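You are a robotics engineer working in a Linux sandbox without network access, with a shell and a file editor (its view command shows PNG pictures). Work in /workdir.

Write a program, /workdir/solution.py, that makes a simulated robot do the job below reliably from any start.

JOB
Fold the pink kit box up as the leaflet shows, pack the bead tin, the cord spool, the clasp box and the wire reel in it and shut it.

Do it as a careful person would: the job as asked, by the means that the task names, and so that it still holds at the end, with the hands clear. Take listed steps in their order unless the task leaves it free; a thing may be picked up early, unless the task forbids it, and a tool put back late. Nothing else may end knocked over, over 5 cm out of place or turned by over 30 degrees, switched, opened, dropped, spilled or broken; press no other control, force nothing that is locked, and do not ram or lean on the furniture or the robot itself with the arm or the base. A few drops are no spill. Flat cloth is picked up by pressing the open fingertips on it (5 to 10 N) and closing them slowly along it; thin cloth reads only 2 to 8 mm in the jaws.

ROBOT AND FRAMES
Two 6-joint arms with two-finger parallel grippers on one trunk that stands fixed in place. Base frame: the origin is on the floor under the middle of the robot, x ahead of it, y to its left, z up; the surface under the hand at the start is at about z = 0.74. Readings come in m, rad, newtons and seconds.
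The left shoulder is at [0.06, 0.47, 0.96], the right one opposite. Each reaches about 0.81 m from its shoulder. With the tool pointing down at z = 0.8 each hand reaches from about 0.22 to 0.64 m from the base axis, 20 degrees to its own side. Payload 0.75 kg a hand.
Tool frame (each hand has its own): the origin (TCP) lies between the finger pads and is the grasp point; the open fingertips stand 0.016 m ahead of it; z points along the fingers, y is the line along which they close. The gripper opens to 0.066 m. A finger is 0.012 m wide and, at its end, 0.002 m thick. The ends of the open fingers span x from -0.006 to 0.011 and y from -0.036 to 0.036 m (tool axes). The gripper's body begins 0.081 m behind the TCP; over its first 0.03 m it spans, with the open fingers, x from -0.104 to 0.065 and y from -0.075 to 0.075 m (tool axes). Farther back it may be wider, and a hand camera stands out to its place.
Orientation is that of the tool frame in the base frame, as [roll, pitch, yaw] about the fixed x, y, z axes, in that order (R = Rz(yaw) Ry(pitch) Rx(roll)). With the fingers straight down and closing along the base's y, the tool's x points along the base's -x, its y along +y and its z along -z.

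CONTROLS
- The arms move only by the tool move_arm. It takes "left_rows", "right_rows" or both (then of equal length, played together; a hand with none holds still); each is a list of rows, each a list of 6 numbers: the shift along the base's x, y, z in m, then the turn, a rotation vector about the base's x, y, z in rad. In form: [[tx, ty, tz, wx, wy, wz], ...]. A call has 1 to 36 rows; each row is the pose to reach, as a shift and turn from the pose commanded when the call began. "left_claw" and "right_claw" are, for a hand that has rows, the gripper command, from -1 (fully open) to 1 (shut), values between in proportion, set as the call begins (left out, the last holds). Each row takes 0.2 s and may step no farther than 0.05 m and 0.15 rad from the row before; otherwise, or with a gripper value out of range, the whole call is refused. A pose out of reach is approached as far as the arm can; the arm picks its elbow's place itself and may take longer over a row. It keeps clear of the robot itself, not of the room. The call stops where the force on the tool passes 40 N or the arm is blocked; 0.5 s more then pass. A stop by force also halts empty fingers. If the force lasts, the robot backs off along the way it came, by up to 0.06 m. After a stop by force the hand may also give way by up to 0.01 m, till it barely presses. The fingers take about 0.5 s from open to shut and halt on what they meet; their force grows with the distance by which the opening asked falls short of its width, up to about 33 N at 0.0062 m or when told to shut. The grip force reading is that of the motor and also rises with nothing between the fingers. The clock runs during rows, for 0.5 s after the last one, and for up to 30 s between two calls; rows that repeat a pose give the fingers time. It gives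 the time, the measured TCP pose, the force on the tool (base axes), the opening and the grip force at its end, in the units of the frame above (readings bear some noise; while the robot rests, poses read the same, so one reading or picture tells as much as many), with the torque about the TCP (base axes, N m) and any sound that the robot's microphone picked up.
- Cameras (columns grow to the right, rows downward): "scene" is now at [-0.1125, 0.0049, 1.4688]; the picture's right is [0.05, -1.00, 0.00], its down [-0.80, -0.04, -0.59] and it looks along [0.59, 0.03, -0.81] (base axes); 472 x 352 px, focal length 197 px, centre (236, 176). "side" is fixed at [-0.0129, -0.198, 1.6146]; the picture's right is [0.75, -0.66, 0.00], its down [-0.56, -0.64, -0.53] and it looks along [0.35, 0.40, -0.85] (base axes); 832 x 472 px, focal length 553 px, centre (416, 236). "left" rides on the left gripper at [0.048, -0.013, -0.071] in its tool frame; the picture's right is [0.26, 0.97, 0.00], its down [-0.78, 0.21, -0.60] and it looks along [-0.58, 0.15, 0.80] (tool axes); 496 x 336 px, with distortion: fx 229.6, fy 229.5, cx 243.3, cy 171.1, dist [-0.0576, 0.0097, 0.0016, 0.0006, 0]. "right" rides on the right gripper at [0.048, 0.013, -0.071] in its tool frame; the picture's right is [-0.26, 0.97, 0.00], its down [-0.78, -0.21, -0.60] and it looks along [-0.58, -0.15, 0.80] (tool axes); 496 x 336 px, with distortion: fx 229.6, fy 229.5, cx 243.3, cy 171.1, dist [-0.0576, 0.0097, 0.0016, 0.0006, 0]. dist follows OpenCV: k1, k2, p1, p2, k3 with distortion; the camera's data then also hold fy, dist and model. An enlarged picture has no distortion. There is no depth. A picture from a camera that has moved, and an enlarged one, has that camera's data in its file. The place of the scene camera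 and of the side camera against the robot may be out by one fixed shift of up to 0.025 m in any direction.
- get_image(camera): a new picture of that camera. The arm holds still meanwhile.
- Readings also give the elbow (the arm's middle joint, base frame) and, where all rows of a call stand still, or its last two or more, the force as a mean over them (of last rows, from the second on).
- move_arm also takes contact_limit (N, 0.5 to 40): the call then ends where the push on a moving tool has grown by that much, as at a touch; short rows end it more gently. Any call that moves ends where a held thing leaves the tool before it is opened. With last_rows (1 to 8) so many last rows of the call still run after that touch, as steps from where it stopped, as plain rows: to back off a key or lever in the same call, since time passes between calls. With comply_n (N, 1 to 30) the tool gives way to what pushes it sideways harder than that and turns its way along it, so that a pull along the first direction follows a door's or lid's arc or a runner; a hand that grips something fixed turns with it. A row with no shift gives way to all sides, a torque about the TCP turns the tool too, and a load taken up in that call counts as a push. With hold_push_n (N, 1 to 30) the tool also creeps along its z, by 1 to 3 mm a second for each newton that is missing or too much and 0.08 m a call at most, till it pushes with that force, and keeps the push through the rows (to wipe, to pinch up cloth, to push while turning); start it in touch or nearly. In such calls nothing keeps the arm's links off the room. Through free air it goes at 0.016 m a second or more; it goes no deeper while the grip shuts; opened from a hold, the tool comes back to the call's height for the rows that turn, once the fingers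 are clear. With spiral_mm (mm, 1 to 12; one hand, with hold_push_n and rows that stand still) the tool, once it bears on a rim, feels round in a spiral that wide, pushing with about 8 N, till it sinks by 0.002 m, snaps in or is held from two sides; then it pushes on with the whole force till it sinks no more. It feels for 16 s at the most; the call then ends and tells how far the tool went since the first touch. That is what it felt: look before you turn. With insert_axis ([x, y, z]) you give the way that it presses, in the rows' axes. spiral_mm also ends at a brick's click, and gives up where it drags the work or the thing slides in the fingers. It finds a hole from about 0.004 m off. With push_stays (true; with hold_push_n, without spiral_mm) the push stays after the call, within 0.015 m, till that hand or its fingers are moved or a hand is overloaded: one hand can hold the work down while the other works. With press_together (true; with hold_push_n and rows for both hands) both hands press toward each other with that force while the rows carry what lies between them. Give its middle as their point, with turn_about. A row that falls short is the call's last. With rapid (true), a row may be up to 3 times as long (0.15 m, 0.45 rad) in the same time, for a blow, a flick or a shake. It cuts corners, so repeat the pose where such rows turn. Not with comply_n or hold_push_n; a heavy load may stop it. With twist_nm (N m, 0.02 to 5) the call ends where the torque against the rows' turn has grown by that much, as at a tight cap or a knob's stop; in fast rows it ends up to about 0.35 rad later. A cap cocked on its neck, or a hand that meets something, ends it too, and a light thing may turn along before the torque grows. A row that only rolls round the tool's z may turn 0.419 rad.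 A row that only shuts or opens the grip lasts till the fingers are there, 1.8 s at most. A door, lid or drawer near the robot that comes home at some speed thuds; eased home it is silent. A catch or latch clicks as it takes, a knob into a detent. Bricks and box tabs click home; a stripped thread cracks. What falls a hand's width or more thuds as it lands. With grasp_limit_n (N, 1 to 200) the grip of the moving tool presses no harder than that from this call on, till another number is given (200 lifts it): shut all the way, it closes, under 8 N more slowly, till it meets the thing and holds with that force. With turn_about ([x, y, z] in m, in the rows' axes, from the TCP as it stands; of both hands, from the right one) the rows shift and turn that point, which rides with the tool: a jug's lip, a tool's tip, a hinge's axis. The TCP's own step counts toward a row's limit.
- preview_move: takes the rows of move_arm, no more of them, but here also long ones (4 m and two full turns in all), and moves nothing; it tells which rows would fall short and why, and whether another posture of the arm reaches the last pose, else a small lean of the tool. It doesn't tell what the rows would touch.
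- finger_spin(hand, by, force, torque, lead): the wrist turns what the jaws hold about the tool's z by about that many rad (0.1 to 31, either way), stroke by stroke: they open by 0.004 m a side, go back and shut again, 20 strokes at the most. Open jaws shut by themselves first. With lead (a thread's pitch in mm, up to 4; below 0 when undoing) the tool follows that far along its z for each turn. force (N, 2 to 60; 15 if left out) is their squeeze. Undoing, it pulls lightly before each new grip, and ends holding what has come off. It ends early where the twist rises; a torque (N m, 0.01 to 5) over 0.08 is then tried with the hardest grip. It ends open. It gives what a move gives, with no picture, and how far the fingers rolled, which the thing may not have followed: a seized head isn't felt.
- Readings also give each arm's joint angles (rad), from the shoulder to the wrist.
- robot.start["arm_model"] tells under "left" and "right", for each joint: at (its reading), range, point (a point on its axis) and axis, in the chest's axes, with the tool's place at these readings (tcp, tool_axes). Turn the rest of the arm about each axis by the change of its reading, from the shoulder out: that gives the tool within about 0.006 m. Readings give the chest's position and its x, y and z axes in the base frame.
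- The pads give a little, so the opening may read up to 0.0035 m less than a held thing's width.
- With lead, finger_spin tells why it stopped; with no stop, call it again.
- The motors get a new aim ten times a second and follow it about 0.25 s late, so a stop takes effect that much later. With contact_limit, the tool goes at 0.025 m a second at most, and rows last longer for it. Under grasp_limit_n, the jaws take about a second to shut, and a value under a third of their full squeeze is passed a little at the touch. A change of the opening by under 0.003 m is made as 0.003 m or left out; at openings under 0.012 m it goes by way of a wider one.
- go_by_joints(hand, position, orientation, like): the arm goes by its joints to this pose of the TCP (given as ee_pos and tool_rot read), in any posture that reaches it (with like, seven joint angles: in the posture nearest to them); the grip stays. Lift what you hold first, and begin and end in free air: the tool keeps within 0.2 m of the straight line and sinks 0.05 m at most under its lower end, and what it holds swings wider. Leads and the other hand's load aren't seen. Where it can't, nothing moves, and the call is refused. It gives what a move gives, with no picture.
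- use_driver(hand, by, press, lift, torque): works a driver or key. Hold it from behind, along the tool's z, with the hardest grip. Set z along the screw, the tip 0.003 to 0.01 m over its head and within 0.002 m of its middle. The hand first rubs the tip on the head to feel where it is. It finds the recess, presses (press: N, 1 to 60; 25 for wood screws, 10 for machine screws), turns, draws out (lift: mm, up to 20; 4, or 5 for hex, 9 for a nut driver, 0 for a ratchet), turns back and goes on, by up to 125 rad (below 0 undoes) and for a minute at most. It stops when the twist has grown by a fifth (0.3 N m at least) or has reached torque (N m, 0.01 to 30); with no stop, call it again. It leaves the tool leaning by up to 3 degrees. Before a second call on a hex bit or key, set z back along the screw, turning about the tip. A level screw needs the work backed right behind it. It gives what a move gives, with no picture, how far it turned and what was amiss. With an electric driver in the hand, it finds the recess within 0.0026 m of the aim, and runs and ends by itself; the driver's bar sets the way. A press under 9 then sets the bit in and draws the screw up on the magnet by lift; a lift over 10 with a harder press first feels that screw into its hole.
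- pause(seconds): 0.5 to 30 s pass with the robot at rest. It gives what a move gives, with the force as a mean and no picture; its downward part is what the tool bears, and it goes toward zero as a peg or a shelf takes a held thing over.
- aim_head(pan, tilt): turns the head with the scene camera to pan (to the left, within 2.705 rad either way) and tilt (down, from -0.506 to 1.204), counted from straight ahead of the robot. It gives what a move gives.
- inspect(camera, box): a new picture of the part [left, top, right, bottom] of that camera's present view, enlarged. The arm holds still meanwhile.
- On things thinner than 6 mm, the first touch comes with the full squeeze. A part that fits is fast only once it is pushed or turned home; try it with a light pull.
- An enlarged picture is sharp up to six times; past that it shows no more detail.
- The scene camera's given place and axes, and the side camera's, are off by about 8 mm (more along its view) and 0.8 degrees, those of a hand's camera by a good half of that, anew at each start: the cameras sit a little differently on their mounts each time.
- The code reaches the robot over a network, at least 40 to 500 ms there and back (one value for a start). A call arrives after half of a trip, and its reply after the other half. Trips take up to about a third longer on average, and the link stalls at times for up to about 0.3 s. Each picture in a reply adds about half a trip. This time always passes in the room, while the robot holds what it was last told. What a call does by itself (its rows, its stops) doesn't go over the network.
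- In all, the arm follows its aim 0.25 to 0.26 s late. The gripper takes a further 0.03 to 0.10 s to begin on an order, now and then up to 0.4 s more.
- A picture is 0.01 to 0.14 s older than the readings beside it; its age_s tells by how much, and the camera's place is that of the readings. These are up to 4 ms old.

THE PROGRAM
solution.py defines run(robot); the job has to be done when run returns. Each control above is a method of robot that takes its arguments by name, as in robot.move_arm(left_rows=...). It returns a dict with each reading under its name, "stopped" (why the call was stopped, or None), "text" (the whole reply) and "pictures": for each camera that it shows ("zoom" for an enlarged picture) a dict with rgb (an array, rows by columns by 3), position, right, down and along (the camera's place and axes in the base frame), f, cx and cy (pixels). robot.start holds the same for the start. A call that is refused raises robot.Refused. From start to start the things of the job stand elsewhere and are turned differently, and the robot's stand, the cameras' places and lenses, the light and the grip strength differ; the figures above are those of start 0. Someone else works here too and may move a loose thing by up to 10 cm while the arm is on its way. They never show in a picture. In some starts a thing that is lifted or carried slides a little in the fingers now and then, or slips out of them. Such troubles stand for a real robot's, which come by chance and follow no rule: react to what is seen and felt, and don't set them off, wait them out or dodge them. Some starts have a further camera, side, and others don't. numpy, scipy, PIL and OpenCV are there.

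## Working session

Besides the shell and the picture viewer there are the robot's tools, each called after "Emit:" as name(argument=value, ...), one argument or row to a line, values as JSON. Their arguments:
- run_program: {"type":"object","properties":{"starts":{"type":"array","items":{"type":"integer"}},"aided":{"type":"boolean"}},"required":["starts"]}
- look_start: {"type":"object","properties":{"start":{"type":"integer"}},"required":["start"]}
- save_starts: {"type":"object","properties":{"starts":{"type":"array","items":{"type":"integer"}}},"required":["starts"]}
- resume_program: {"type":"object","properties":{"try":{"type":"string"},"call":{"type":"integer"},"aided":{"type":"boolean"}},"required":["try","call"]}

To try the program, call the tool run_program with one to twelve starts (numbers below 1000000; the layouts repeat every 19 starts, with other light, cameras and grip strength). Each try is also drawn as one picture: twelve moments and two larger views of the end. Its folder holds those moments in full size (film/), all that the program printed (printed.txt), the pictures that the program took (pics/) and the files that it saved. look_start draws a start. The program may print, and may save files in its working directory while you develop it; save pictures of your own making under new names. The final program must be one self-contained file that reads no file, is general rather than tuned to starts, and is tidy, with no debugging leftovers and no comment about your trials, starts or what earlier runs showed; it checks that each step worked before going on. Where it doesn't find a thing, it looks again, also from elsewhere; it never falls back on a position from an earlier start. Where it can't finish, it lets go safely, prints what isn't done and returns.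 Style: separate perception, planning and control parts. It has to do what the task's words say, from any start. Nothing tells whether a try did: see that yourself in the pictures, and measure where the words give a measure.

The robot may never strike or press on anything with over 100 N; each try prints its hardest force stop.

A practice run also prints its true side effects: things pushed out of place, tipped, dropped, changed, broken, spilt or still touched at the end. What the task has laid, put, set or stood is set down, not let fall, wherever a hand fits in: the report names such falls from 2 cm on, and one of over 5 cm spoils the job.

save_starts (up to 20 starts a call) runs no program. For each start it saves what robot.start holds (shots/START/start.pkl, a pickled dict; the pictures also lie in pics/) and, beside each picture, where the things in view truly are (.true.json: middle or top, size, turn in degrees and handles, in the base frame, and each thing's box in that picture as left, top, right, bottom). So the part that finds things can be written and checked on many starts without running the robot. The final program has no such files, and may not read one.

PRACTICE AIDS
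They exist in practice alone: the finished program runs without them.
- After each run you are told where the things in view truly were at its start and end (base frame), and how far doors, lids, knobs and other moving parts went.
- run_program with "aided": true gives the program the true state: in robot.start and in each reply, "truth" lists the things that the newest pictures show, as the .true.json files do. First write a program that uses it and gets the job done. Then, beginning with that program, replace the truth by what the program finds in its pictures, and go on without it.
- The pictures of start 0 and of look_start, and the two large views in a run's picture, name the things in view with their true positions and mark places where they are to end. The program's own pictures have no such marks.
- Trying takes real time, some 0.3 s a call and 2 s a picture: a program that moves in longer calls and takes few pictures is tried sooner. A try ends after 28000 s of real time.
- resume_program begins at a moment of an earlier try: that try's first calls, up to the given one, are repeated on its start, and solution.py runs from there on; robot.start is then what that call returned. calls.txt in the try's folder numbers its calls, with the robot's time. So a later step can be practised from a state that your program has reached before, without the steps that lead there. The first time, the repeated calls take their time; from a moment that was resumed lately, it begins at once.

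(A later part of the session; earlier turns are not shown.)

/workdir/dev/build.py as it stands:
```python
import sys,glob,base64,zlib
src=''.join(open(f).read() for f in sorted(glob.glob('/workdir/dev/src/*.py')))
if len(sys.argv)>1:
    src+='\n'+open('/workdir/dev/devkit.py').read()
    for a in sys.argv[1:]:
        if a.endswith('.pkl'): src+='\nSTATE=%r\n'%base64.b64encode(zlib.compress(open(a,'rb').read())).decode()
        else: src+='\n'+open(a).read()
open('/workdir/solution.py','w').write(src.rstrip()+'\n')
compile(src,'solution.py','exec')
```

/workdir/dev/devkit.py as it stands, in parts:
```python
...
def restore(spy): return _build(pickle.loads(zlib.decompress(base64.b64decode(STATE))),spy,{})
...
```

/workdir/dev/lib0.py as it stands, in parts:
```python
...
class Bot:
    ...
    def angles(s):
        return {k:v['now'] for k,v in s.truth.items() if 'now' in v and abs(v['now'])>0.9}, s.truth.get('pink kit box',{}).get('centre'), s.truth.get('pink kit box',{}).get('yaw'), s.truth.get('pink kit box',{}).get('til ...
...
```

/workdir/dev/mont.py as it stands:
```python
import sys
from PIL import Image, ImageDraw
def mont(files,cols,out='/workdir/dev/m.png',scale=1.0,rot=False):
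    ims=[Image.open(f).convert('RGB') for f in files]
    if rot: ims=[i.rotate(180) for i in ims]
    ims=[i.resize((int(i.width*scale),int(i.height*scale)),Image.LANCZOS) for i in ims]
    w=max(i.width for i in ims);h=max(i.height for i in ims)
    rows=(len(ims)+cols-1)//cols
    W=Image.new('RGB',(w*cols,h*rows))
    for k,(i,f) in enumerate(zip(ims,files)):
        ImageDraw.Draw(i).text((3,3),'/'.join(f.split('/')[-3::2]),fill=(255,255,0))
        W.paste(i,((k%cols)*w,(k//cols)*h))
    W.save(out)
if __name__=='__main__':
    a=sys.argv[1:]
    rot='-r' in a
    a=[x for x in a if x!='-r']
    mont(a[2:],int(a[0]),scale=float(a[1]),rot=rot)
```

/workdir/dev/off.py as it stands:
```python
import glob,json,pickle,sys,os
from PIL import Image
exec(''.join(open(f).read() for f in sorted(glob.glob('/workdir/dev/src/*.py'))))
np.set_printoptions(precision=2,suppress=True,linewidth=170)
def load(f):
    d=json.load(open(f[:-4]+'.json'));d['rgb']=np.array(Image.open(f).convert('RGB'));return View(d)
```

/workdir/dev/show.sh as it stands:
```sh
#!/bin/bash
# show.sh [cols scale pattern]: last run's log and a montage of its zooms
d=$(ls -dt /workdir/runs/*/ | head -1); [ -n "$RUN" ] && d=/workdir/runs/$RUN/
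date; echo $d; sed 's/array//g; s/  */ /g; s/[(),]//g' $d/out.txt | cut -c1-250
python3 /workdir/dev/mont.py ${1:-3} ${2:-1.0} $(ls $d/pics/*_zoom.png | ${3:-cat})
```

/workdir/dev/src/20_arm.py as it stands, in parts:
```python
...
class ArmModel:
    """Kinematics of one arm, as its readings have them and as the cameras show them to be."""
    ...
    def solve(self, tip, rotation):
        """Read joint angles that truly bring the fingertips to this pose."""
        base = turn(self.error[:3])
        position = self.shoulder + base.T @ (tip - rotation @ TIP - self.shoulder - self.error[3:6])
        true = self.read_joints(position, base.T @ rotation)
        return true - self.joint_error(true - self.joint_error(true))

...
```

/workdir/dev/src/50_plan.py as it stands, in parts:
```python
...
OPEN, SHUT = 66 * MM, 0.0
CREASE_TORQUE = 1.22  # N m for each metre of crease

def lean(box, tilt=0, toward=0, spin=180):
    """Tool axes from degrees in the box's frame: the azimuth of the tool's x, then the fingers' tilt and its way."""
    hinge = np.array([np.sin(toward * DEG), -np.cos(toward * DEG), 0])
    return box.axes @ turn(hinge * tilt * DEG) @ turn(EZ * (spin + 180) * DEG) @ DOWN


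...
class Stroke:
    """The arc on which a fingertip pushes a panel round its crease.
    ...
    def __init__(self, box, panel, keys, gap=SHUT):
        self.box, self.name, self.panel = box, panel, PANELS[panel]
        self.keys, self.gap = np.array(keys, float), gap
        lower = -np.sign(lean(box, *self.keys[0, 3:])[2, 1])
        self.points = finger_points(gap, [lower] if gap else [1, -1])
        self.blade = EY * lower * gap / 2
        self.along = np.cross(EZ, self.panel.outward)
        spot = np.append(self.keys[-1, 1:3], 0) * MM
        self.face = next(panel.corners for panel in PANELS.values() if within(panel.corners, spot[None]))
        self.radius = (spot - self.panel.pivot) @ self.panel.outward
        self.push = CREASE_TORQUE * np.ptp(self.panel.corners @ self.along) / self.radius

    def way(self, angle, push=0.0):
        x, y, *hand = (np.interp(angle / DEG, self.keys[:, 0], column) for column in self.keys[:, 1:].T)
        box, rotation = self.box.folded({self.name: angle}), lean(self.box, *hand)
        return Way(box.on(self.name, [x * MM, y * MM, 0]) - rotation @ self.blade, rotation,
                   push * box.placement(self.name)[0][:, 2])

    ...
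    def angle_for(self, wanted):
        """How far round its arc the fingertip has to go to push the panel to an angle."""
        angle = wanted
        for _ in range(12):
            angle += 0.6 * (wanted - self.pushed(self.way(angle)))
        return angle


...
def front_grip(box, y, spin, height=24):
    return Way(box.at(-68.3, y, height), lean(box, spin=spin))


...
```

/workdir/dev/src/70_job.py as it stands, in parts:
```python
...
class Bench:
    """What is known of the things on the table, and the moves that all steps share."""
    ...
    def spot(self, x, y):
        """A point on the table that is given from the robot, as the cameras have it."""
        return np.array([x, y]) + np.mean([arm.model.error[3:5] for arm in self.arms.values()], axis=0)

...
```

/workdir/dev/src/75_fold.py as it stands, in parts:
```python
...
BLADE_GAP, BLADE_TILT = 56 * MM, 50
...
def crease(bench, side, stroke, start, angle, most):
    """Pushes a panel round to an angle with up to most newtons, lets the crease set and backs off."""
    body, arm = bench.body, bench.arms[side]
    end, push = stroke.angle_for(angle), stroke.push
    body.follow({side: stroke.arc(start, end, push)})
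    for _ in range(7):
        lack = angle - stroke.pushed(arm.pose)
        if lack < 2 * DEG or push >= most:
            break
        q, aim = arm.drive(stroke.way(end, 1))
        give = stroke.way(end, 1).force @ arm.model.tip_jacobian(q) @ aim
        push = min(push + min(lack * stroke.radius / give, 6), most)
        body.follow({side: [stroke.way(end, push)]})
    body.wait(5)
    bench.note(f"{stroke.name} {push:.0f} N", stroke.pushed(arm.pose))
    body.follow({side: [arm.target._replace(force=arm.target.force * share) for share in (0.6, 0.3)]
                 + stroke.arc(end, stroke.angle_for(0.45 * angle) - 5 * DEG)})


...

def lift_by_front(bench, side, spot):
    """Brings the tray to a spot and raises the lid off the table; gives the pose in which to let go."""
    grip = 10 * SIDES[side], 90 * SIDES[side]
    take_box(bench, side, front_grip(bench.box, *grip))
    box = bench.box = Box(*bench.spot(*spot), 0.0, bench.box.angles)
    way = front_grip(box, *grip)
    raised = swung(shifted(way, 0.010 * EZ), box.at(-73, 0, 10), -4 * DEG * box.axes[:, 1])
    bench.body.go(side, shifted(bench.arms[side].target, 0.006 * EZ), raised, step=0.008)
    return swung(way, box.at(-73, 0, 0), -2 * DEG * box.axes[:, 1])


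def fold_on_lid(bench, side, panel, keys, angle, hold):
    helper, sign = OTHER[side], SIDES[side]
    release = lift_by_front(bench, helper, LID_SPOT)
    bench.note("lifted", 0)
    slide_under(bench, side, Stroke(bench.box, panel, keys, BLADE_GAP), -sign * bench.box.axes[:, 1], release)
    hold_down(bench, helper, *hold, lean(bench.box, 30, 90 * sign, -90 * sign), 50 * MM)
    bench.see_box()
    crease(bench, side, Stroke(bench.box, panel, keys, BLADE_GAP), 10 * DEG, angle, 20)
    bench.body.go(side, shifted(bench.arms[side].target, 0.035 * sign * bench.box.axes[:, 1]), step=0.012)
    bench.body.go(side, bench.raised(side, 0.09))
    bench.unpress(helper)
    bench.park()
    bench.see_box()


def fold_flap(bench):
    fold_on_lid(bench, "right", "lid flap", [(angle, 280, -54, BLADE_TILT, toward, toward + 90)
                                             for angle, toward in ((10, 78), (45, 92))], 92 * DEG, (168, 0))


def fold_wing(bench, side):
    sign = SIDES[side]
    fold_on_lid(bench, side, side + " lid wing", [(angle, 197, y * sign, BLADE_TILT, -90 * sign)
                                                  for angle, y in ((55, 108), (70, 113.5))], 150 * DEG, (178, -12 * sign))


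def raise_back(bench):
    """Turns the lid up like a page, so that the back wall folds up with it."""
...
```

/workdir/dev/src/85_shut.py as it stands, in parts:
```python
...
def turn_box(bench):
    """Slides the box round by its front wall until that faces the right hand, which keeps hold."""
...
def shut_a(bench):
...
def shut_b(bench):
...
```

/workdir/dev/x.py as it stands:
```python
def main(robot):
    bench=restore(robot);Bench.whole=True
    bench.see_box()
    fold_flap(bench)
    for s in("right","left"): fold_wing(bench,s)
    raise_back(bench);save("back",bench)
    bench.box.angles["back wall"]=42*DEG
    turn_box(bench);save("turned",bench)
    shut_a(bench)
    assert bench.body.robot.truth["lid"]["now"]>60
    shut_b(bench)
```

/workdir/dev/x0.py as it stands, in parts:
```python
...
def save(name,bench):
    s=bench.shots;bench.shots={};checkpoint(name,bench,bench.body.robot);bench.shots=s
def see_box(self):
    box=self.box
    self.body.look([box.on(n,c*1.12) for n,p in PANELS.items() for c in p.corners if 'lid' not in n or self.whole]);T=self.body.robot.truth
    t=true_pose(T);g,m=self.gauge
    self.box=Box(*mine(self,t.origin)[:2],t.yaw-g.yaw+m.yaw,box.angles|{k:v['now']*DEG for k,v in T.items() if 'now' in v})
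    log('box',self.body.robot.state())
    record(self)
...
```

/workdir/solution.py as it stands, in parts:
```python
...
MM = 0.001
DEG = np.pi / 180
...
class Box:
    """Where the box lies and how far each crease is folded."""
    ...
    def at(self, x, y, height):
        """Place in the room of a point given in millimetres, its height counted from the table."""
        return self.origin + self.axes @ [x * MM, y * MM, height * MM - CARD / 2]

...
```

Emit:
resume_program(
  try="041_start7",
  call=313,
  aided=true,
)

```text
start 7: the program ran to its end; ended at 640 s after 25 calls; force stops 0; side effects: kit board was pushed out of place; kit box lid is still touched; kit box flap is still touched; picture: runs/059_start7/film.png
truly, at the start (base frame, m): pink kit box middle [0.348, 0.189, 0.741], turned -125.0 degrees; bead tin middle [0.381, -0.132, 0.759], turned -5.0 degrees; pink kit box inside top [0.349, 0.188, 0.743], turned -125.0 degrees; cord spool middle [0.302, -0.125, 0.759], turned -5.0 degrees; clasp box middle [0.294, -0.204, 0.759], turned -5.0 degrees; wire reel middle [0.374, -0.212, 0.758], turned -5.0 degrees; pink kit box right side middle [0.284, 0.099, 0.741], turned to 0.0 degrees (shut 90.0, open 0.0); pink kit box right back ear middle [0.361, 0.044, 0.741], turned to 0.0 degrees (shut 90.0, open 0.0); pink kit box back wall middle [0.425, 0.134, 0.741], turned to -0.0 degrees (shut 90.0, open 0.0); goods board middle [0.338, -0.168, 0.745], turned -5.0 degrees; pink kit box right front ear middle [0.204, 0.155, 0.741], turned to -0.0 degrees (shut 90.0, open 0.0); pink kit box front wall middle [0.27, 0.244, 0.741], turned to -0.0 degrees (shut 90.0, open 0.0); pink kit box right lid wing middle [0.443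, -0.002, 0.741], turned to 0.0 degrees (shut 90.0, open 0.0); pink kit box wall top middle [0.248, 0.259, 0.741], turned to -0.0 degrees (shut 90.0, open 0.0); pink kit box lid middle [0.499, 0.081, 0.741], turned to 0.0 degrees (shut 90.0, open 0.0); pink kit box left side middle [0.411, 0.278, 0.741], turned to 0.0 degrees (shut 90.0, open 0.0)
truly, at the end (base frame, m): pink kit box middle [0.31, 0.007, 0.742], turned -89.0 degrees; bead tin middle [0.367, -0.331, 0.759], turned -5.0 degrees; pink kit box inside top [0.311, 0.007, 0.743], turned -89.0 degrees; cord spool middle [0.287, -0.324, 0.759], turned -5.0 degrees; clasp box middle [0.28, -0.404, 0.759], turned -5.0 degrees; wire reel middle [0.36, -0.41, 0.758], turned -5.0 degrees; pink kit box lid middle [0.495, 0.01, 0.741], turned to 0.0 degrees (shut 90.0, open 0.0); pink kit box lid flap middle [0.567, 0.011, 0.76], turned to 74.4 degrees (shut 90.0, open 0.0); pink kit box back wall middle [0.405, 0.009, 0.741], turned to -0.0 degrees (shut 90.0, open 0.0); pink kit box left lid wing middle [0.497, 0.11, 0.742], turned to 0.6 degrees (shut 90.0, open 0.0); pink kit box right lid wing middle [0.499, -0.09, 0.742], turned to 0.3 degrees (shut 90.0, open 0.0); pink kit box left back ear middle [0.38, 0.069, 0.765], turned to 83.0 degrees (shut 90.0, open 0.0); pink kit box right back ear middle [0.378, -0.052, 0.765], turned to 91.3 degrees (shut 90.0, open 0.0); pink kit box left side middle [0.309, 0.094, 0.765], turned to 88.9 degrees (shut 90.0, open 0.0); pink kit box right side middle [0.311, -0.08, 0.765], turned to 88.9 degrees (shut 90.0, open 0.0); pink kit box inner wall middle [0.245, 0.006, 0.766], turned to 98.4 degrees (shut 90.0, open 0.0)
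truly, parts that move: pink kit box right side turns from 90 (shut) to 0 (open) degrees: 0 at the start, 0 to 88.9 on the way, 88.9 at the end; pink kit box right back ear turns from 90 (shut) to 0 (open) degrees: 0 at the start, 0 to 91.4 on the way, 91.3 at the end; pink kit box back wall turns from 90 (shut) to 0 (open) degrees: -0 at the start, -0.9 to 1.3 on the way, -0 at the end; pink kit box right front ear turns from 90 (shut) to 0 (open) degrees: -0 at the start, -0 to -0 on the way, -0 at the end; pink kit box front wall turns from 90 (shut) to 0 (open) degrees: -0 at the start, -0 to 89.6 on the way, 89.5 at the end; pink kit box right lid wing turns from 90 (shut) to 0 (open) degrees: 0 at the start, 0 to 0.3 on the way, 0.3 at the end; pink kit box wall top turns from 90 (shut) to 0 (open) degrees: -0 at the start, -0 to 81.1 on the way, 80.6 at the end; pink kit box lid turns from 90 (shut) to 0 (open) degrees: 0 at the start, 0 to 2.1 on the way, 0 at the end
EXC
```

```bash
cd /workdir; dev/show.sh 4 0.45 "tail -n 4" | cut -c1-220
```

```text
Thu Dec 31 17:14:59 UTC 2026
/workdir/runs/059_start7/
box [314 t0] fw=90 iw=99 lbe=83 lfe=90 ls=89 rbe=91 rs=89 wt=80 [0.374 0.013 0.742] -6.0 tilt 0
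lifted 0 [320 t609] fw=90 iw=99 lbe=83 lfe=90 ls=89 rbe=91 rs=89 wt=81 [0.308 0.004 0.759] 1.0 tilt 4 'l' [-71.9 9.2 34.1] [ 1.7 -7.1 -3.1] 8.6
box [334 t630] iw=98 lbe=83 ls=89 l=1 lf=14 rbe=91 rs=89 [0.312 0.005 0.744] 1.0 tilt 1
 !! uneasy right [0.47 1.28 0.51 0.92 1.07 0.08] 5 of 6 call 335
lid flap 7 N 94 [337 t638] iw=98 lbe=83 ls=89 lf=93 rbe=91 rs=89 [0.31 0.007 0.742] 1.0 tilt 0 'l' [171.9 0.9 6. ] [ 0.  0.1 15.8] 50.2 'r' [256.5 -34.7 58.4] [11.2 1.9 -2.4] 56.6
 !! uneasy right [0.47 1.27 0.52 0.92 1.06 0.08] 4 of 10 call 338
 >> 338 right hand out of reach approached as far as the arm can: row 4 row 4: joint 2 at its end 1 is at the shoulder; short by 0.004 m and 0.0 rad
Traceback most recent call last:
 File "solution.py" line 1288 in run
 try: mainSpyrobot
 ~~~~^^^^^^^^^^^^
 File "solution.py" line 1387 in main
 fold_flapbench
 ~~~~~~~~~^^^^^^^
 File "solution.py" line 1136 in fold_flap
 fold_on_lidbench "right" "lid flap" [angle 280 -54 BLADE_TILT toward toward + 90
 ~~~~~~~~~~~^^^^^^^^^^^^^^^^^^^^^^^^^^^^^^^^^^^^^^^^^^^^^^^^^^^^^^^^^^^^^^^^^^^^^^^^^^^^^^^^
 for angle toward in 10 78 45 92] 92 * DEG 168 0
 ^^^^^^^^^^^^^^^^^^^^^^^^^^^^^^^^^^^^^^^^^^^^^^^^^^^^^^^^^^^^^^^
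 File "solution.py" line 1127 in fold_on_lid
 creasebench side Strokebench.box panel keys BLADE_GAP 10 * DEG angle 20
 ~~~~~~^^^^^^^^^^^^^^^^^^^^^^^^^^^^^^^^^^^^^^^^^^^^^^^^^^^^^^^^^^^^^^^^^^^^^^^^^^^^^
 File "solution.py" line 1005 in crease
 body.follow{side: [arm.target._replaceforce=arm.target.force * share for share in 0.6 0.3]
 ~~~~~~~~~~~^^^^^^^^^^^^^^^^^^^^^^^^^^^^^^^^^^^^^^^^^^^^^^^^^^^^^^^^^^^^^^^^^^^^^^^^^^^^^^^^^^^^^
 + stroke.arcend stroke.angle_for0.45 * angle - 5 * DEG}
 ^^^^^^^^^^^^^^^^^^^^^^^^^^^^^^^^^^^^^^^^^^^^^^^^^^^^^^^^^^^^^
 File "solution.py" line 1347 in follow
 _followselfpathsgaps**o
 ~~~~~~~^^^^^^^^^^^^^^^^^^^^^
 File "solution.py" line 699 in follow
 played = self.play{side: poses[:MOST_ROWS] for side poses in aims.items} options carrying
 File "solution.py" line 722 in play
 raise Failedf"a move was cut short: {why}"
<run_path>.Failed: a move was cut short: out of reach
```

```bash
cd /workdir && cat > /tmp/a.py <<'E'
exec(open('/workdir/dev/off.py').read())
m=ArmModel('right',[0.06,-0.47,0.96]);box=Box(0.31,0,0)
for tilt,toward in((50,92),(50,78),(50,72),(45,72),(45,66)):
    s=Stroke(box,'lid flap',[(0,280,-54,tilt,toward,toward+90)],BLADE_GAP)
    print(tilt,toward,round(s.angle_for(92*DEG)/DEG),[m.solve(*s.way(a*DEG)[:2])[1:3].round(2).tolist() for a in(0,20,45,80)])
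E
python3 /tmp/a.py
```

```text
50 92 73 [[1.4, 0.34], [1.34, 0.43], [1.25, 0.57], [1.14, 0.77]]
50 78 64 [[1.15, 0.85], [1.12, 0.88], [1.07, 0.94], [1.0, 1.05]]
50 72 59 [[1.1, 0.96], [1.07, 0.98], [1.03, 1.03], [0.96, 1.14]]
45 72 60 [[1.12, 0.87], [1.1, 0.89], [1.05, 0.95], [0.98, 1.06]]
45 66 53 [[1.08, 0.95], [1.06, 0.97], [1.01, 1.02], [0.95, 1.13]]
```

```bash
cd /workdir && python3 - <<'E'
p='dev/src/75_fold.py';s=open(p).read()
s=s.replace('''[(angle, 280, -54, BLADE_TILT, toward, toward + 90)
                                             for angle, toward in ((10, 78), (45, 92))], 92 * DEG, (168, 0))''','''[(0, 280, -54, BLADE_TILT, 78, 168)], 92 * DEG, (168, 0))''')
open(p,'w').write(s)
E
python3 dev/build.py dev/x0.py dev/x.py runs/041_start7/ck_tray.pkl
```

```text
(no output)
```

Emit:
resume_program(
  try="041_start7",
  call=313,
  aided=true,
)

```text
start 7: the program ran to its end; ended at 860 s after 138 calls; force stops 0; side effects: kit board was pushed out of place; picture: runs/060_start7/film.png
truly, at the start (base frame, m): pink kit box middle [0.348, 0.189, 0.741], turned -125.0 degrees; bead tin middle [0.381, -0.132, 0.759], turned -5.0 degrees; pink kit box inside top [0.349, 0.188, 0.743], turned -125.0 degrees; cord spool middle [0.302, -0.125, 0.759], turned -5.0 degrees; clasp box middle [0.294, -0.204, 0.759], turned -5.0 degrees; wire reel middle [0.374, -0.212, 0.758], turned -5.0 degrees; pink kit box right side middle [0.284, 0.099, 0.741], turned to 0.0 degrees (shut 90.0, open 0.0); pink kit box right back ear middle [0.361, 0.044, 0.741], turned to 0.0 degrees (shut 90.0, open 0.0); pink kit box back wall middle [0.425, 0.134, 0.741], turned to -0.0 degrees (shut 90.0, open 0.0); goods board middle [0.338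, -0.168, 0.745], turned -5.0 degrees; pink kit box right front ear middle [0.204, 0.155, 0.741], turned to -0.0 degrees (shut 90.0, open 0.0); pink kit box front wall middle [0.27, 0.244, 0.741], turned to -0.0 degrees (shut 90.0, open 0.0); pink kit box right lid wing middle [0.443, -0.002, 0.741], turned to 0.0 degrees (shut 90.0, open 0.0); pink kit box wall top middle [0.248, 0.259, 0.741], turned to -0.0 degrees (shut 90.0, open 0.0); pink kit box lid middle [0.499, 0.081, 0.741], turned to 0.0 degrees (shut 90.0, open 0.0); pink kit box left side middle [0.411, 0.278, 0.741], turned to 0.0 degrees (shut 90.0, open 0.0)
truly, at the end (base frame, m): pink kit box middle [0.343, 0.038, 0.741], turned -1.0 degrees; bead tin middle [0.367, -0.331, 0.759], turned -5.0 degrees; pink kit box inside top [0.343, 0.039, 0.743], turned -1.0 degrees; cord spool middle [0.287, -0.324, 0.759], turned -5.0 degrees; clasp box middle [0.28, -0.404, 0.759], turned -5.0 degrees; wire reel middle [0.36, -0.41, 0.758], turned -5.0 degrees; pink kit box wall top middle [0.342, -0.031, 0.789], turned to 80.8 degrees (shut 90.0, open 0.0); pink kit box front wall middle [0.342, -0.034, 0.765], turned to 89.5 degrees (shut 90.0, open 0.0); pink kit box inner wall middle [0.342, -0.027, 0.766], turned to 98.3 degrees (shut 90.0, open 0.0); pink kit box left front ear middle [0.284, -0.03, 0.766], turned to 89.6 degrees (shut 90.0, open 0.0); pink kit box left back ear middle [0.284, 0.11, 0.765], turned to 84.1 degrees (shut 90.0, open 0.0); pink kit box back wall middle [0.345, 0.128, 0.756], turned to 36.7 degrees (shut 90.0, open 0.0); pink kit box right back ear middle [0.405, 0.104, 0.765], turned to 91.0 degrees (shut 90.0, open 0.0); pink kit box left side middle [0.256, 0.039,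 0.765], turned to 88.8 degrees (shut 90.0, open 0.0); pink kit box right side middle [0.43, 0.036, 0.765], turned to 88.8 degrees (shut 90.0, open 0.0); pink kit box lid middle [0.346, 0.201, 0.809], turned to -0.6 degrees (shut 90.0, open 0.0)
truly, parts that move: pink kit box right side turns from 90 (shut) to 0 (open) degrees: 0 at the start, 0 to 88.9 on the way, 88.8 at the end; pink kit box right back ear turns from 90 (shut) to 0 (open) degrees: 0 at the start, 0 to 91.4 on the way, 91 at the end; pink kit box back wall turns from 90 (shut) to 0 (open) degrees: -0 at the start, -1.1 to 89.4 on the way, 36.7 at the end; pink kit box right front ear turns from 90 (shut) to 0 (open) degrees: -0 at the start, -0 to -0 on the way, -0 at the end; pink kit box front wall turns from 90 (shut) to 0 (open) degrees: -0 at the start, -0 to 89.9 on the way, 89.5 at the end; pink kit box right lid wing turns from 90 (shut) to 0 (open) degrees: 0 at the start, 0 to 150.2 on the way, 87.9 at the end; pink kit box wall top turns from 90 (shut) to 0 (open) degrees: -0 at the start, -0 to 82 on the way, 80.8 at the end; pink kit box lid turns from 90 (shut) to 0 (open) degrees: 0 at the start, -0.7 to 3.3 on the way, -0.6 at the end
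EXC
```

```bash
cd /workdir && dev/show.sh 4 0.45 "tail -n 16" | cut -c1-220
```

```text
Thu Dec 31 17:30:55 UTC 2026
/workdir/runs/060_start7/
box [314 t0] fw=90 iw=99 lbe=83 lfe=90 ls=89 rbe=91 rs=89 wt=80 [0.374 0.013 0.742] -6.0 tilt 0
lifted 0 [320 t609] fw=90 iw=100 lbe=83 lfe=90 ls=89 rbe=91 rs=89 wt=81 [0.309 0.004 0.756] 0.0 tilt 4 'l' [-70.8 9.7 33.5] [ 2.3 -6.9 -3.2] 8.6
box [334 t630] iw=99 lbe=83 llw=1 ls=89 l=1 lf=14 rbe=91 rs=89 [0.312 0.003 0.745] 1.0 tilt 2
lid flap 14 N 358 [339 t640] iw=99 lbe=83 llw=1 ls=89 lf=53 rbe=91 rs=89 [0.303 0.018 0.742] -4.0 tilt 0 'l' [164.  -1.6 6.3] [-3.5 2.  17.3] 49.9 'r' [262.6 -48.6 24.1] [ 18.5 -1.3 -14.8] 57.6
box [345 t652] iw=99 lbe=83 lfe=90 llw=1 ls=89 rbe=91 rs=89 wt=80 [0.304 0.017 0.742] -4.0 tilt 0
lifted 0 [351 t663] bw=-1 fw=90 iw=99 lbe=83 lfe=90 ls=89 rbe=91 rs=89 wt=81 [0.31 0.004 0.756] 1.0 tilt 4 'l' [-70.1 10.9 33.4] [-1.8 7.  1. ] 8.6
box [365 t684] iw=98 lbe=83 llw=2 ls=89 lf=21 rbe=91 rlw=15 rs=89 [0.311 0.005 0.742] 1.0 tilt 0
right lid wing 5 N 152 [368 t694] iw=98 lbe=83 llw=2 ls=89 lf=21 rbe=91 rlw=150 rs=89 [0.312 0.006 0.742] 1.0 tilt 0 'l' [182.1 13.7 5.7] [ 1.6 -2.4 17.1] 50.6 'r' [197.9 -40.8 37.5] [-3.  -5.7 3.9] 56.6
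box [374 t706] iw=98 lbe=83 lfe=90 llw=2 ls=89 rbe=91 rlw=88 rs=89 wt=80 [0.312 0.006 0.742] 1.0 tilt 0
lifted 0 [380 t716] bw=-1 fw=90 iw=100 lbe=83 lfe=90 ls=89 rbe=91 rs=89 wt=81 [0.312 0.004 0.756] 0.0 tilt 4 'r' [-71.1 -9.6 33.4] [ 2.2 7.3 -2.4] 8.6
box [394 t738] iw=98 lbe=83 llw=8 ls=89 lf=21 rbe=91 rlw=88 rs=89 [0.311 0.001 0.742] -2.0 tilt 0
left lid wing 5 N 153 [397 t748] iw=98 lbe=83 llw=151 ls=89 lf=21 rbe=91 rlw=88 rs=89 [0.313 0.003 0.742] -3.0 tilt 0 'l' [197.  38.3 38.1] [-5.7 6.8 4.2] 55.7 'r' [184.7 -5.  4.7] [-0.6 -1.  18.6] 49.6
box [403 t760] fw=89 iw=98 lbe=83 lfe=90 ls=89 rbe=91 rlw=88 rs=89 wt=81 [0.314 0.003 0.742] -3.0 tilt 0
box [422 t792] fw=90 iw=98 lbe=83 lfe=90 ls=89 l=2 rbe=91 rlw=88 rs=89 wt=81 [0.351 -0.025 0.741] 2.0 tilt 0
back 0 [425 t803] bw=89 fw=90 iw=98 lfe=90 ls=89 l=2 rbe=91 rlw=88 rs=89 wt=81 [0.351 -0.025 0.741] 1.0 tilt 0 'l' [-5.8 7.3 5. ] [-1.2 -1.1 17.4] 50.6 'r' [ 44.1 -67.5 89.9] [ 7.2 4.2 -4.8] 56.3
box [430 t817] fw=90 iw=98 lfe=90 llw=89 ls=89 rbe=91 rlw=88 rs=89 wt=81 [0.351 -0.025 0.741] 1.0 tilt 0
CHECKPOINT back call 430
box [437 t832] bw=42 fw=90 iw=99 lbe=85 lfe=90 ls=89 lf=21 rbe=91 rs=89 wt=81 [0.341 0.035 0.741] 90.0 tilt 0
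CHECKPOINT turned call 437
lid 20 [442 t846] bw=37 fw=90 iw=99 lbe=84 lfe=90 ls=89 rbe=91 rs=89 wt=81 [0.341 0.035 0.741] 90.0 tilt 0 'l' [ 49.  3.8 112.4] [4.  3.1 1. ] 65.6 'r' [-69.5 -1.4 29.7] [0.9 1.2 6. ] 8.6
fence [446 t852] bw=37 fw=90 iw=98 lbe=84 lfe=90 ls=89 rbe=91 rs=89 wt=81 [0.343 0.038 0.741] 89.0 tilt 0 'l' [ 48.5 2.9 112.8] [2.9 2.1 0.3] 65.6 'r' [-66.2 -0.5 44.8] [ 0.8 -0.8 1.5] 30.7
lid 58 [448 t855] bw=37 fw=90 iw=98 lbe=84 lfe=90 ls=89 rbe=91 rs=89 wt=81 [0.343 0.038 0.741] 89.0 tilt 0 'l' [22.5 4.7 78.2] [4.6 3.7 1. ] 65.6 'r' [-66.4 -0.4 44.4] [1.2 0.  3.2] 30.7
box [451 t859] bw=37 fw=90 iw=98 lbe=84 lfe=90 ls=89 rbe=91 rs=89 wt=81 [0.343 0.038 0.741] 89.0 tilt 0
CHECKPOINT ajar call 451
Traceback most recent call last:
 File "solution.py" line 1287 in run
 try: mainSpyrobot
 ~~~~^^^^^^^^^^^^
 File "solution.py" line 1392 in main
 assert bench.body.robot.truth["lid"]["now"]>60
 ^^^^^^^^^^^^^^^^^^^^^^^^^^^^^^^^^^^^^^^
AssertionError
```

```bash
cd /workdir && cat > /tmp/a.py <<'E'
exec(open('/workdir/dev/off.py').read())
m=ArmModel('right',[0.06,-0.47,0.96]);l=ArmModel('left',[0.06,0.47,0.96])
for x,y,yaw in((0.31,0,0),(0.31,0,-8),(0.31,0.01,-12),(0.31,0.03,-15)):
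    box=Box(x,y,yaw*DEG)
    s=Stroke(box,'lid flap',[(a,280,-54,50,t,t+90) for a,t in((10,84),(45,94))],BLADE_GAP)
    print(x,y,yaw,round(s.angle_for(92*DEG)/DEG),[m.solve(*s.way(a*DEG)[:2])[1:3].round(2).tolist() for a in(0,20,45,80)])
    print('   hold',[l.solve(box.at(168,0,3),lean(box,30,t,90)).round(2).tolist() for t in(-90,-70)], l.solve(*front_grip(box,10,90)[:2]).round(2))
E
python3 /tmp/a.py
```

```text
0.31 0 0 74 [[1.22, 0.71], [1.23, 0.65], [1.3, 0.48], [1.17, 0.71]]
   hold [[-0.72, 1.02, 1.02, -0.54, 0.82, 1.17], [-0.77, 0.94, 1.19, -0.41, 0.57, 1.1]] [-1.2   0.73  1.41  0.    1.    0.37]
0.31 0 -8 74 [[1.03, 1.11], [1.02, 1.09], [1.04, 1.01], [0.97, 1.12]]
   hold [[-0.73, 1.14, 0.77, -0.52, 0.99, 1.21], [-0.78, 1.02, 1.02, -0.44, 0.7, 1.21]] [-1.19  0.71  1.46  0.    0.98  0.52]
0.31 0.01 -12 74 [[0.97, 1.24], [0.96, 1.22], [0.97, 1.16], [0.91, 1.24]]
   hold [[-0.73, 1.18, 0.7, -0.52, 1.05, 1.26], [-0.78, 1.03, 0.99, -0.47, 0.75, 1.29]] [-1.17  0.67  1.53  0.    0.94  0.61]
0.31 0.03 -15 74 [[0.95, 1.29], [0.94, 1.27], [0.94, 1.22], [0.89, 1.3]]
   hold [[-0.71, 1.15, 0.75, -0.54, 1.06, 1.34], [-0.75, 1.01, 1.04, -0.51, 0.75, 1.39]] [-1.15  0.62  1.64  0.    0.89  0.68]
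```

```bash
cd /workdir && python3 - <<'E'
p='dev/src/75_fold.py';s=open(p).read()
s=s.replace('''[(0, 280, -54, BLADE_TILT, 78, 168)], 92 * DEG, (168, 0))''','''[(angle, 280, -54, BLADE_TILT, toward, toward + 90)
                                             for angle, toward in ((10, 84), (45, 94))], 92 * DEG, (168, 0), -8 * DEG)''')
s=s.replace('def lift_by_front(bench, side, spot):','def lift_by_front(bench, side, spot, yaw=0.0):').replace('Box(*bench.spot(*spot), 0.0, bench.box.angles)','Box(*bench.spot(*spot), yaw, bench.box.angles)')
s=s.replace('def fold_on_lid(bench, side, panel, keys, angle, hold):','def fold_on_lid(bench, side, panel, keys, angle, hold, yaw=0.0):').replace('lift_by_front(bench, helper, LID_SPOT)','lift_by_front(bench, helper, LID_SPOT, yaw)')
s=s.replace('lean(bench.box, 30, 90 * sign, -90 * sign), 50 * MM)','lean(bench.box, 30, 90 * sign - 2 * yaw / DEG, -90 * sign), 50 * MM)')
open(p,'w').write(s)
E
cat > dev/x.py <<'E'
def main(robot):
    bench=restore(robot);Bench.whole=True
    bench.see_box()
    fold_flap(bench)
    assert bench.box.angles["lid flap"]>0
    for s in("right","left"): fold_wing(bench,s)
    assert bench.box.angles["lid flap"]>45*DEG
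    raise_back(bench);save("back",bench)
    bench.box.angles["back wall"]=42*DEG
    turn_box(bench);save("turned",bench)
    shut_a(bench)
    assert bench.body.robot.truth["lid"]["now"]>60
    shut_b(bench)
E
python3 dev/build.py dev/x0.py dev/x.py runs/041_start7/ck_tray.pkl
```

```text
(no output)
```

Emit:
resume_program(
  try="041_start7",
  call=313,
  aided=true,
)

```text
start 7: the program ran to its end; ended at 758 s after 88 calls; force stops 0; side effects: kit board was pushed out of place; picture: runs/061_start7/film.png
truly, at the start (base frame, m): pink kit box middle [0.348, 0.189, 0.741], turned -125.0 degrees; bead tin middle [0.381, -0.132, 0.759], turned -5.0 degrees; pink kit box inside top [0.349, 0.188, 0.743], turned -125.0 degrees; cord spool middle [0.302, -0.125, 0.759], turned -5.0 degrees; clasp box middle [0.294, -0.204, 0.759], turned -5.0 degrees; wire reel middle [0.374, -0.212, 0.758], turned -5.0 degrees; pink kit box right side middle [0.284, 0.099, 0.741], turned to 0.0 degrees (shut 90.0, open 0.0); pink kit box right back ear middle [0.361, 0.044, 0.741], turned to 0.0 degrees (shut 90.0, open 0.0); pink kit box back wall middle [0.425, 0.134, 0.741], turned to -0.0 degrees (shut 90.0, open 0.0); goods board middle [0.338, -0.168, 0.745], turned -5.0 degrees; pink kit box right front ear middle [0.204, 0.155, 0.741], turned to -0.0 degrees (shut 90.0, open 0.0); pink kit box front wall middle [0.27, 0.244, 0.741], turned to -0.0 degrees (shut 90.0, open 0.0); pink kit box right lid wing middle [0.443, -0.002, 0.741], turned to 0.0 degrees (shut 90.0, open 0.0); pink kit box wall top middle [0.248, 0.259, 0.741], turned to -0.0 degrees (shut 90.0, open 0.0); pink kit box lid middle [0.499, 0.081, 0.741], turned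 to 0.0 degrees (shut 90.0, open 0.0); pink kit box left side middle [0.411, 0.278, 0.741], turned to 0.0 degrees (shut 90.0, open 0.0)
truly, at the end (base frame, m): pink kit box middle [0.313, 0.001, 0.742], turned -90.0 degrees; bead tin middle [0.367, -0.331, 0.759], turned -5.0 degrees; pink kit box inside top [0.315, 0.001, 0.743], turned -90.0 degrees; cord spool middle [0.287, -0.324, 0.759], turned -5.0 degrees; clasp box middle [0.28, -0.404, 0.759], turned -5.0 degrees; wire reel middle [0.36, -0.41, 0.758], turned -5.0 degrees; goods board middle [0.323, -0.367, 0.745], turned -5.0 degrees; pink kit box right side middle [0.313, -0.086, 0.765], turned to 88.8 degrees (shut 90.0, open 0.0); pink kit box left side middle [0.313, 0.088, 0.765], turned to 88.8 degrees (shut 90.0, open 0.0); pink kit box right back ear middle [0.38, -0.059, 0.765], turned to 91.2 degrees (shut 90.0, open 0.0); pink kit box left front ear middle [0.245, 0.059, 0.766], turned to 89.6 degrees (shut 90.0, open 0.0); pink kit box left back ear middle [0.385, 0.062, 0.765], turned to 82.9 degrees (shut 90.0, open 0.0); pink kit box right lid wing middle [0.501, -0.082, 0.759], turned to 88.7 degrees (shut 90.0, open 0.0); pink kit box wall top middle [0.244, 0.002, 0.789], turned to 80.1 degrees (shut 90.0, open 0.0); pink kit box inner wall middle [0.248, 0.002, 0.767], turned to 98.9 degrees (shut 90.0, open 0.0); pink kit box left lid wing middle [0.502, 0.083, 0.759], turned to 88.4 degrees (shut 90.0, open 0.0)
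truly, parts that move: pink kit box right side turns from 90 (shut) to 0 (open) degrees: 0 at the start, 0 to 88.9 on the way, 88.8 at the end; pink kit box right back ear turns from 90 (shut) to 0 (open) degrees: 0 at the start, 0 to 91.4 on the way, 91.2 at the end; pink kit box back wall turns from 90 (shut) to 0 (open) degrees: -0 at the start, -1.1 to 1.5 on the way, -0 at the end; pink kit box right front ear turns from 90 (shut) to 0 (open) degrees: -0 at the start, -0 to -0 on the way, -0 at the end; pink kit box front wall turns from 90 (shut) to 0 (open) degrees: -0 at the start, -0 to 90 on the way, 89.5 at the end; pink kit box right lid wing turns from 90 (shut) to 0 (open) degrees: 0 at the start, 0 to 151.1 on the way, 88.7 at the end; pink kit box wall top turns from 90 (shut) to 0 (open) degrees: -0 at the start, -0 to 81.1 on the way, 80.1 at the end; pink kit box lid turns from 90 (shut) to 0 (open) degrees: 0 at the start, -0.5 to 7.7 on the way, 0 at the end
EXC
```

```bash
cd /workdir && dev/show.sh 4 0.45 "tail -n 16" | cut -c1-220
```

```text
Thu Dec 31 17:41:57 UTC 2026
/workdir/runs/061_start7/
box [314 t0] fw=90 iw=99 lbe=83 lfe=90 ls=89 rbe=91 rs=89 wt=80 [0.374 0.013 0.742] -6.0 tilt 0
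lifted 0 [320 t609] fw=90 iw=100 lbe=83 lfe=90 ls=89 rbe=91 rs=89 wt=81 [0.308 0.003 0.757] -8.0 tilt 4 'l' [-71.7 8.8 33.8] [ 2.7 -6.6 -3. ] 8.6
box [334 t630] iw=99 lbe=83 ls=89 l=5 lf=5 rbe=91 rs=89 [0.311 0.004 0.742] -7.0 tilt 0
lid flap 7 N 113 [337 t638] iw=99 lbe=83 ls=89 lf=105 rbe=91 rs=89 [0.307 0.01 0.741] -9.0 tilt 0 'l' [170.  -1.5 9.3] [-0.3 -0.9 17.4] 50.2 'r' [242.4 -27.  62. ] [ 3.5 0.6 -2.2] 56.3
box [343 t651] fw=90 iw=99 lbe=83 lfe=90 ls=89 rbe=91 rs=89 wt=80 [0.307 0.009 0.742] -9.0 tilt 0
lifted 0 [349 t662] fw=90 iw=99 lbe=83 lfe=90 ls=89 rbe=91 rs=89 wt=81 [0.308 0.006 0.757] 0.0 tilt 4 'l' [-71.7 12.8 33.6] [-2.6 6.6 1.6] 8.6
box [363 t683] iw=99 lbe=83 llw=2 ls=89 lf=39 rbe=91 rlw=24 rs=89 [0.31 0.005 0.742] 0.0 tilt 0
right lid wing 5 N 151 [366 t692] iw=99 lbe=83 llw=2 ls=89 lf=39 rbe=91 rlw=151 rs=89 [0.31 0.005 0.742] 0.0 tilt 0 'l' [183.8 14.8 6. ] [ 3.1 -2.9 16.1] 50.6 'r' [198.7 -40.3 38. ] [-3.9 -6.3 3.8] 56.3
box [372 t704] iw=99 lbe=83 lfe=90 llw=2 ls=89 rbe=91 rlw=89 rs=89 wt=80 [0.31 0.005 0.742] 0.0 tilt 0
lifted 0 [378 t715] bw=-1 fw=90 iw=100 lbe=83 lfe=90 ls=89 rbe=91 rs=89 wt=81 [0.31 0.002 0.758] 0.0 tilt 4 'r' [-72.1 -9.8 32.6] [ 2.4 6.2 -3.4] 8.6
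box [392 t736] iw=99 lbe=83 llw=14 ls=89 lf=39 rbe=91 rlw=89 rs=89 [0.312 0.001 0.742] 0.0 tilt 0
left lid wing 5 N 151 [395 t746] iw=99 lbe=83 llw=150 ls=89 lf=39 rbe=91 rlw=89 rs=89 [0.313 0.001 0.742] 0.0 tilt 0 'l' [197.1 40.3 38.2] [-5.1 7.7 3.3] 55.7 'r' [181.  -9.7 5. ] [ 2.2 3.8 16.8] 50.6
box [401 t758] iw=99 lbe=83 lfe=90 llw=88 ls=89 rbe=91 rlw=89 rs=89 wt=80 [0.313 0.001 0.742] 0.0 tilt 0
Traceback most recent call last:
 File "solution.py" line 1288 in run
 try: mainSpyrobot
 ~~~~^^^^^^^^^^^^
 File "solution.py" line 1390 in main
 assert bench.box.angles["lid flap"]>45*DEG
 ^^^^^^^^^^^^^^^^^^^^^^^^^^^^^^^^^^^
AssertionError
```

```bash
cd /workdir && python3 - <<'E'
p='dev/src/50_plan.py';s=open(p).read()
s=s.replace("CREASE_TORQUE = 1.22  # N m for each metre of crease","CREASE_SPRING = 0.55  # N m for each radian of a first fold and each metre of crease")
s=s.replace("self.push = CREASE_TORQUE * np.ptp(self.panel.corners @ self.along) / self.radius","self.spring = (CREASE_SPRING * np.ptp(self.panel.corners @ self.along)\n                       / np.ptp(self.panel.corners @ self.panel.outward))")
open(p,'w').write(s)
p='dev/src/75_fold.py';s=open(p).read()
s=s.replace("end, push = stroke.angle_for(angle), stroke.push","end, push = stroke.angle_for(angle), stroke.spring * angle")
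open(p,'w').write(s)
E
python3 dev/build.py dev/x0.py dev/x.py runs/041_start7/ck_tray.pkl
```

```text
(no output)
```

Emit:
resume_program(
  try="041_start7",
  call=313,
  aided=true,
)

```text
start 7: the program ran to its end; ended at 761 s after 92 calls; force stops 0; side effects: kit board was pushed out of place; picture: runs/062_start7/film.png
truly, at the start (base frame, m): pink kit box middle [0.348, 0.189, 0.741], turned -125.0 degrees; bead tin middle [0.381, -0.132, 0.759], turned -5.0 degrees; pink kit box inside top [0.349, 0.188, 0.743], turned -125.0 degrees; cord spool middle [0.302, -0.125, 0.759], turned -5.0 degrees; clasp box middle [0.294, -0.204, 0.759], turned -5.0 degrees; wire reel middle [0.374, -0.212, 0.758], turned -5.0 degrees; pink kit box right side middle [0.284, 0.099, 0.741], turned to 0.0 degrees (shut 90.0, open 0.0); pink kit box right back ear middle [0.361, 0.044, 0.741], turned to 0.0 degrees (shut 90.0, open 0.0); pink kit box back wall middle [0.425, 0.134, 0.741], turned to -0.0 degrees (shut 90.0, open 0.0); goods board middle [0.338, -0.168, 0.745], turned -5.0 degrees; pink kit box right front ear middle [0.204, 0.155, 0.741], turned to -0.0 degrees (shut 90.0, open 0.0); pink kit box front wall middle [0.27, 0.244, 0.741], turned to -0.0 degrees (shut 90.0, open 0.0); pink kit box right lid wing middle [0.443, -0.002, 0.741], turned to 0.0 degrees (shut 90.0, open 0.0); pink kit box wall top middle [0.248, 0.259, 0.741], turned to -0.0 degrees (shut 90.0, open 0.0); pink kit box lid middle [0.499, 0.081, 0.741], turned to 0.0 degrees (shut 90.0, open 0.0); pink kit box left side middle [0.411, 0.278, 0.741], turned to 0.0 degrees (shut 90.0, open 0.0)
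truly, at the end (base frame, m): pink kit box middle [0.313, 0.002, 0.742], turned -91.0 degrees; bead tin middle [0.367, -0.331, 0.759], turned -5.0 degrees; pink kit box inside top [0.315, 0.002, 0.743], turned -91.0 degrees; cord spool middle [0.287, -0.324, 0.759], turned -5.0 degrees; clasp box middle [0.28, -0.404, 0.759], turned -5.0 degrees; wire reel middle [0.36, -0.41, 0.758], turned -5.0 degrees; goods board middle [0.323, -0.367, 0.745], turned -5.0 degrees; pink kit box right side middle [0.312, -0.085, 0.765], turned to 88.8 degrees (shut 90.0, open 0.0); pink kit box left side middle [0.314, 0.089, 0.765], turned to 88.8 degrees (shut 90.0, open 0.0); pink kit box right back ear middle [0.38, -0.059, 0.765], turned to 91.2 degrees (shut 90.0, open 0.0); pink kit box left front ear middle [0.246, 0.061, 0.766], turned to 89.6 degrees (shut 90.0, open 0.0); pink kit box left back ear middle [0.386, 0.062, 0.765], turned to 82.8 degrees (shut 90.0, open 0.0); pink kit box right lid wing middle [0.5, -0.083, 0.759], turned to 88.3 degrees (shut 90.0, open 0.0); pink kit box wall top middle [0.245, 0.003, 0.789], turned to 80.1 degrees (shut 90.0, open 0.0); pink kit box inner wall middle [0.249, 0.003, 0.767], turned to 98.9 degrees (shut 90.0, open 0.0); pink kit box left lid wing middle [0.503, 0.082, 0.759], turned to 87.9 degrees (shut 90.0, open 0.0)
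truly, parts that move: pink kit box right side turns from 90 (shut) to 0 (open) degrees: 0 at the start, 0 to 88.9 on the way, 88.8 at the end; pink kit box right back ear turns from 90 (shut) to 0 (open) degrees: 0 at the start, 0 to 91.4 on the way, 91.2 at the end; pink kit box back wall turns from 90 (shut) to 0 (open) degrees: -0 at the start, -1.2 to 1.4 on the way, -0 at the end; pink kit box right front ear turns from 90 (shut) to 0 (open) degrees: -0 at the start, -0 to -0 on the way, -0 at the end; pink kit box front wall turns from 90 (shut) to 0 (open) degrees: -0 at the start, -0 to 90 on the way, 89.5 at the end; pink kit box right lid wing turns from 90 (shut) to 0 (open) degrees: 0 at the start, 0 to 150.7 on the way, 88.3 at the end; pink kit box wall top turns from 90 (shut) to 0 (open) degrees: -0 at the start, -0 to 81.1 on the way, 80.1 at the end; pink kit box lid turns from 90 (shut) to 0 (open) degrees: 0 at the start, -0.5 to 7.7 on the way, 0 at the end
EXC
```

```bash
cd /workdir && dev/show.sh 4 0.45 "tail -n 16" | cut -c1-220
```

```text
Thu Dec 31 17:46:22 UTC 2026
/workdir/runs/062_start7/
box [314 t0] fw=90 iw=99 lbe=83 lfe=90 ls=89 rbe=91 rs=89 wt=80 [0.374 0.013 0.742] -6.0 tilt 0
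lifted 0 [320 t609] fw=90 iw=99 lbe=83 lfe=90 ls=89 rbe=91 rs=89 wt=81 [0.308 0.005 0.758] -7.0 tilt 4 'l' [-71.7 9.3 34.1] [ 2.6 -6.5 -3. ] 8.6
box [334 t629] iw=98 lbe=83 ls=89 l=5 lf=5 rbe=91 rs=89 [0.312 0.002 0.742] -7.0 tilt 0
lid flap 6 N 92 [340 t641] iw=98 lbe=83 ls=89 l=8 lf=78 rbe=91 rs=89 [0.31 0.007 0.742] -9.0 tilt 0 'l' [169.6 -1.  12.7] [-1.3 -0.5 19.7] 50.6 'r' [255.3 -44.1 51.3] [ 8.6 -0.7 -6.8] 57.3
box [346 t653] fw=90 iw=98 lbe=83 lfe=90 ls=89 rbe=91 rs=89 wt=81 [0.309 0.007 0.742] -8.0 tilt 0
lifted 0 [352 t664] fw=90 iw=100 lbe=83 lfe=90 ls=89 rbe=91 rs=89 wt=81 [0.308 0.004 0.758] 1.0 tilt 4 'l' [-72.4 10.9 33.6] [-1.9 6.6 0.7] 8.6
box [366 t685] iw=99 lbe=83 llw=2 ls=89 lf=32 rbe=91 rlw=18 rs=89 [0.312 0.005 0.744] 0.0 tilt 1
right lid wing 4 N 153 [369 t695] iw=99 lbe=83 llw=2 ls=89 lf=32 rbe=91 rlw=151 rs=89 [0.312 0.007 0.742] 0.0 tilt 0 'l' [181.5 14.1 5.9] [ 1.9 -3.2 13.4] 50.6 'r' [198.4 -40.8 37.2] [-4.3 -6.6 4.9] 56.6
box [375 t707] iw=99 lbe=83 lfe=90 llw=2 ls=89 rbe=91 rlw=88 rs=89 wt=80 [0.312 0.008 0.742] 0.0 tilt 0
lifted 0 [381 t717] bw=-1 fw=90 iw=100 lbe=83 lfe=90 ls=89 rbe=91 rs=89 wt=81 [0.311 0.005 0.759] 0.0 tilt 4 'r' [-70.7 -9.6 33.4] [ 2.6 7.9 -3.7] 8.6
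box [395 t738] iw=99 lbe=83 llw=14 ls=89 lf=32 rbe=91 rlw=88 rs=89 [0.312 0.001 0.742] 0.0 tilt 0
left lid wing 5 N 151 [399 t748] iw=99 lbe=83 llw=149 ls=89 lf=32 rbe=91 rlw=88 rs=89 [0.313 0.002 0.742] -1.0 tilt 0 'l' [197.5 39.3 38.9] [-1.6 5.  4.1] 55.4 'r' [180.6 -10.3 5. ] [ 1.8 3.3 17.1] 50.6
box [405 t761] iw=99 lbe=83 lfe=90 llw=88 ls=89 rbe=91 rlw=88 rs=89 wt=80 [0.313 0.002 0.742] -1.0 tilt 0
Traceback most recent call last:
 File "solution.py" line 1289 in run
 try: mainSpyrobot
 ~~~~^^^^^^^^^^^^
 File "solution.py" line 1391 in main
 assert bench.box.angles["lid flap"]>45*DEG
 ^^^^^^^^^^^^^^^^^^^^^^^^^^^^^^^^^^^
AssertionError
```

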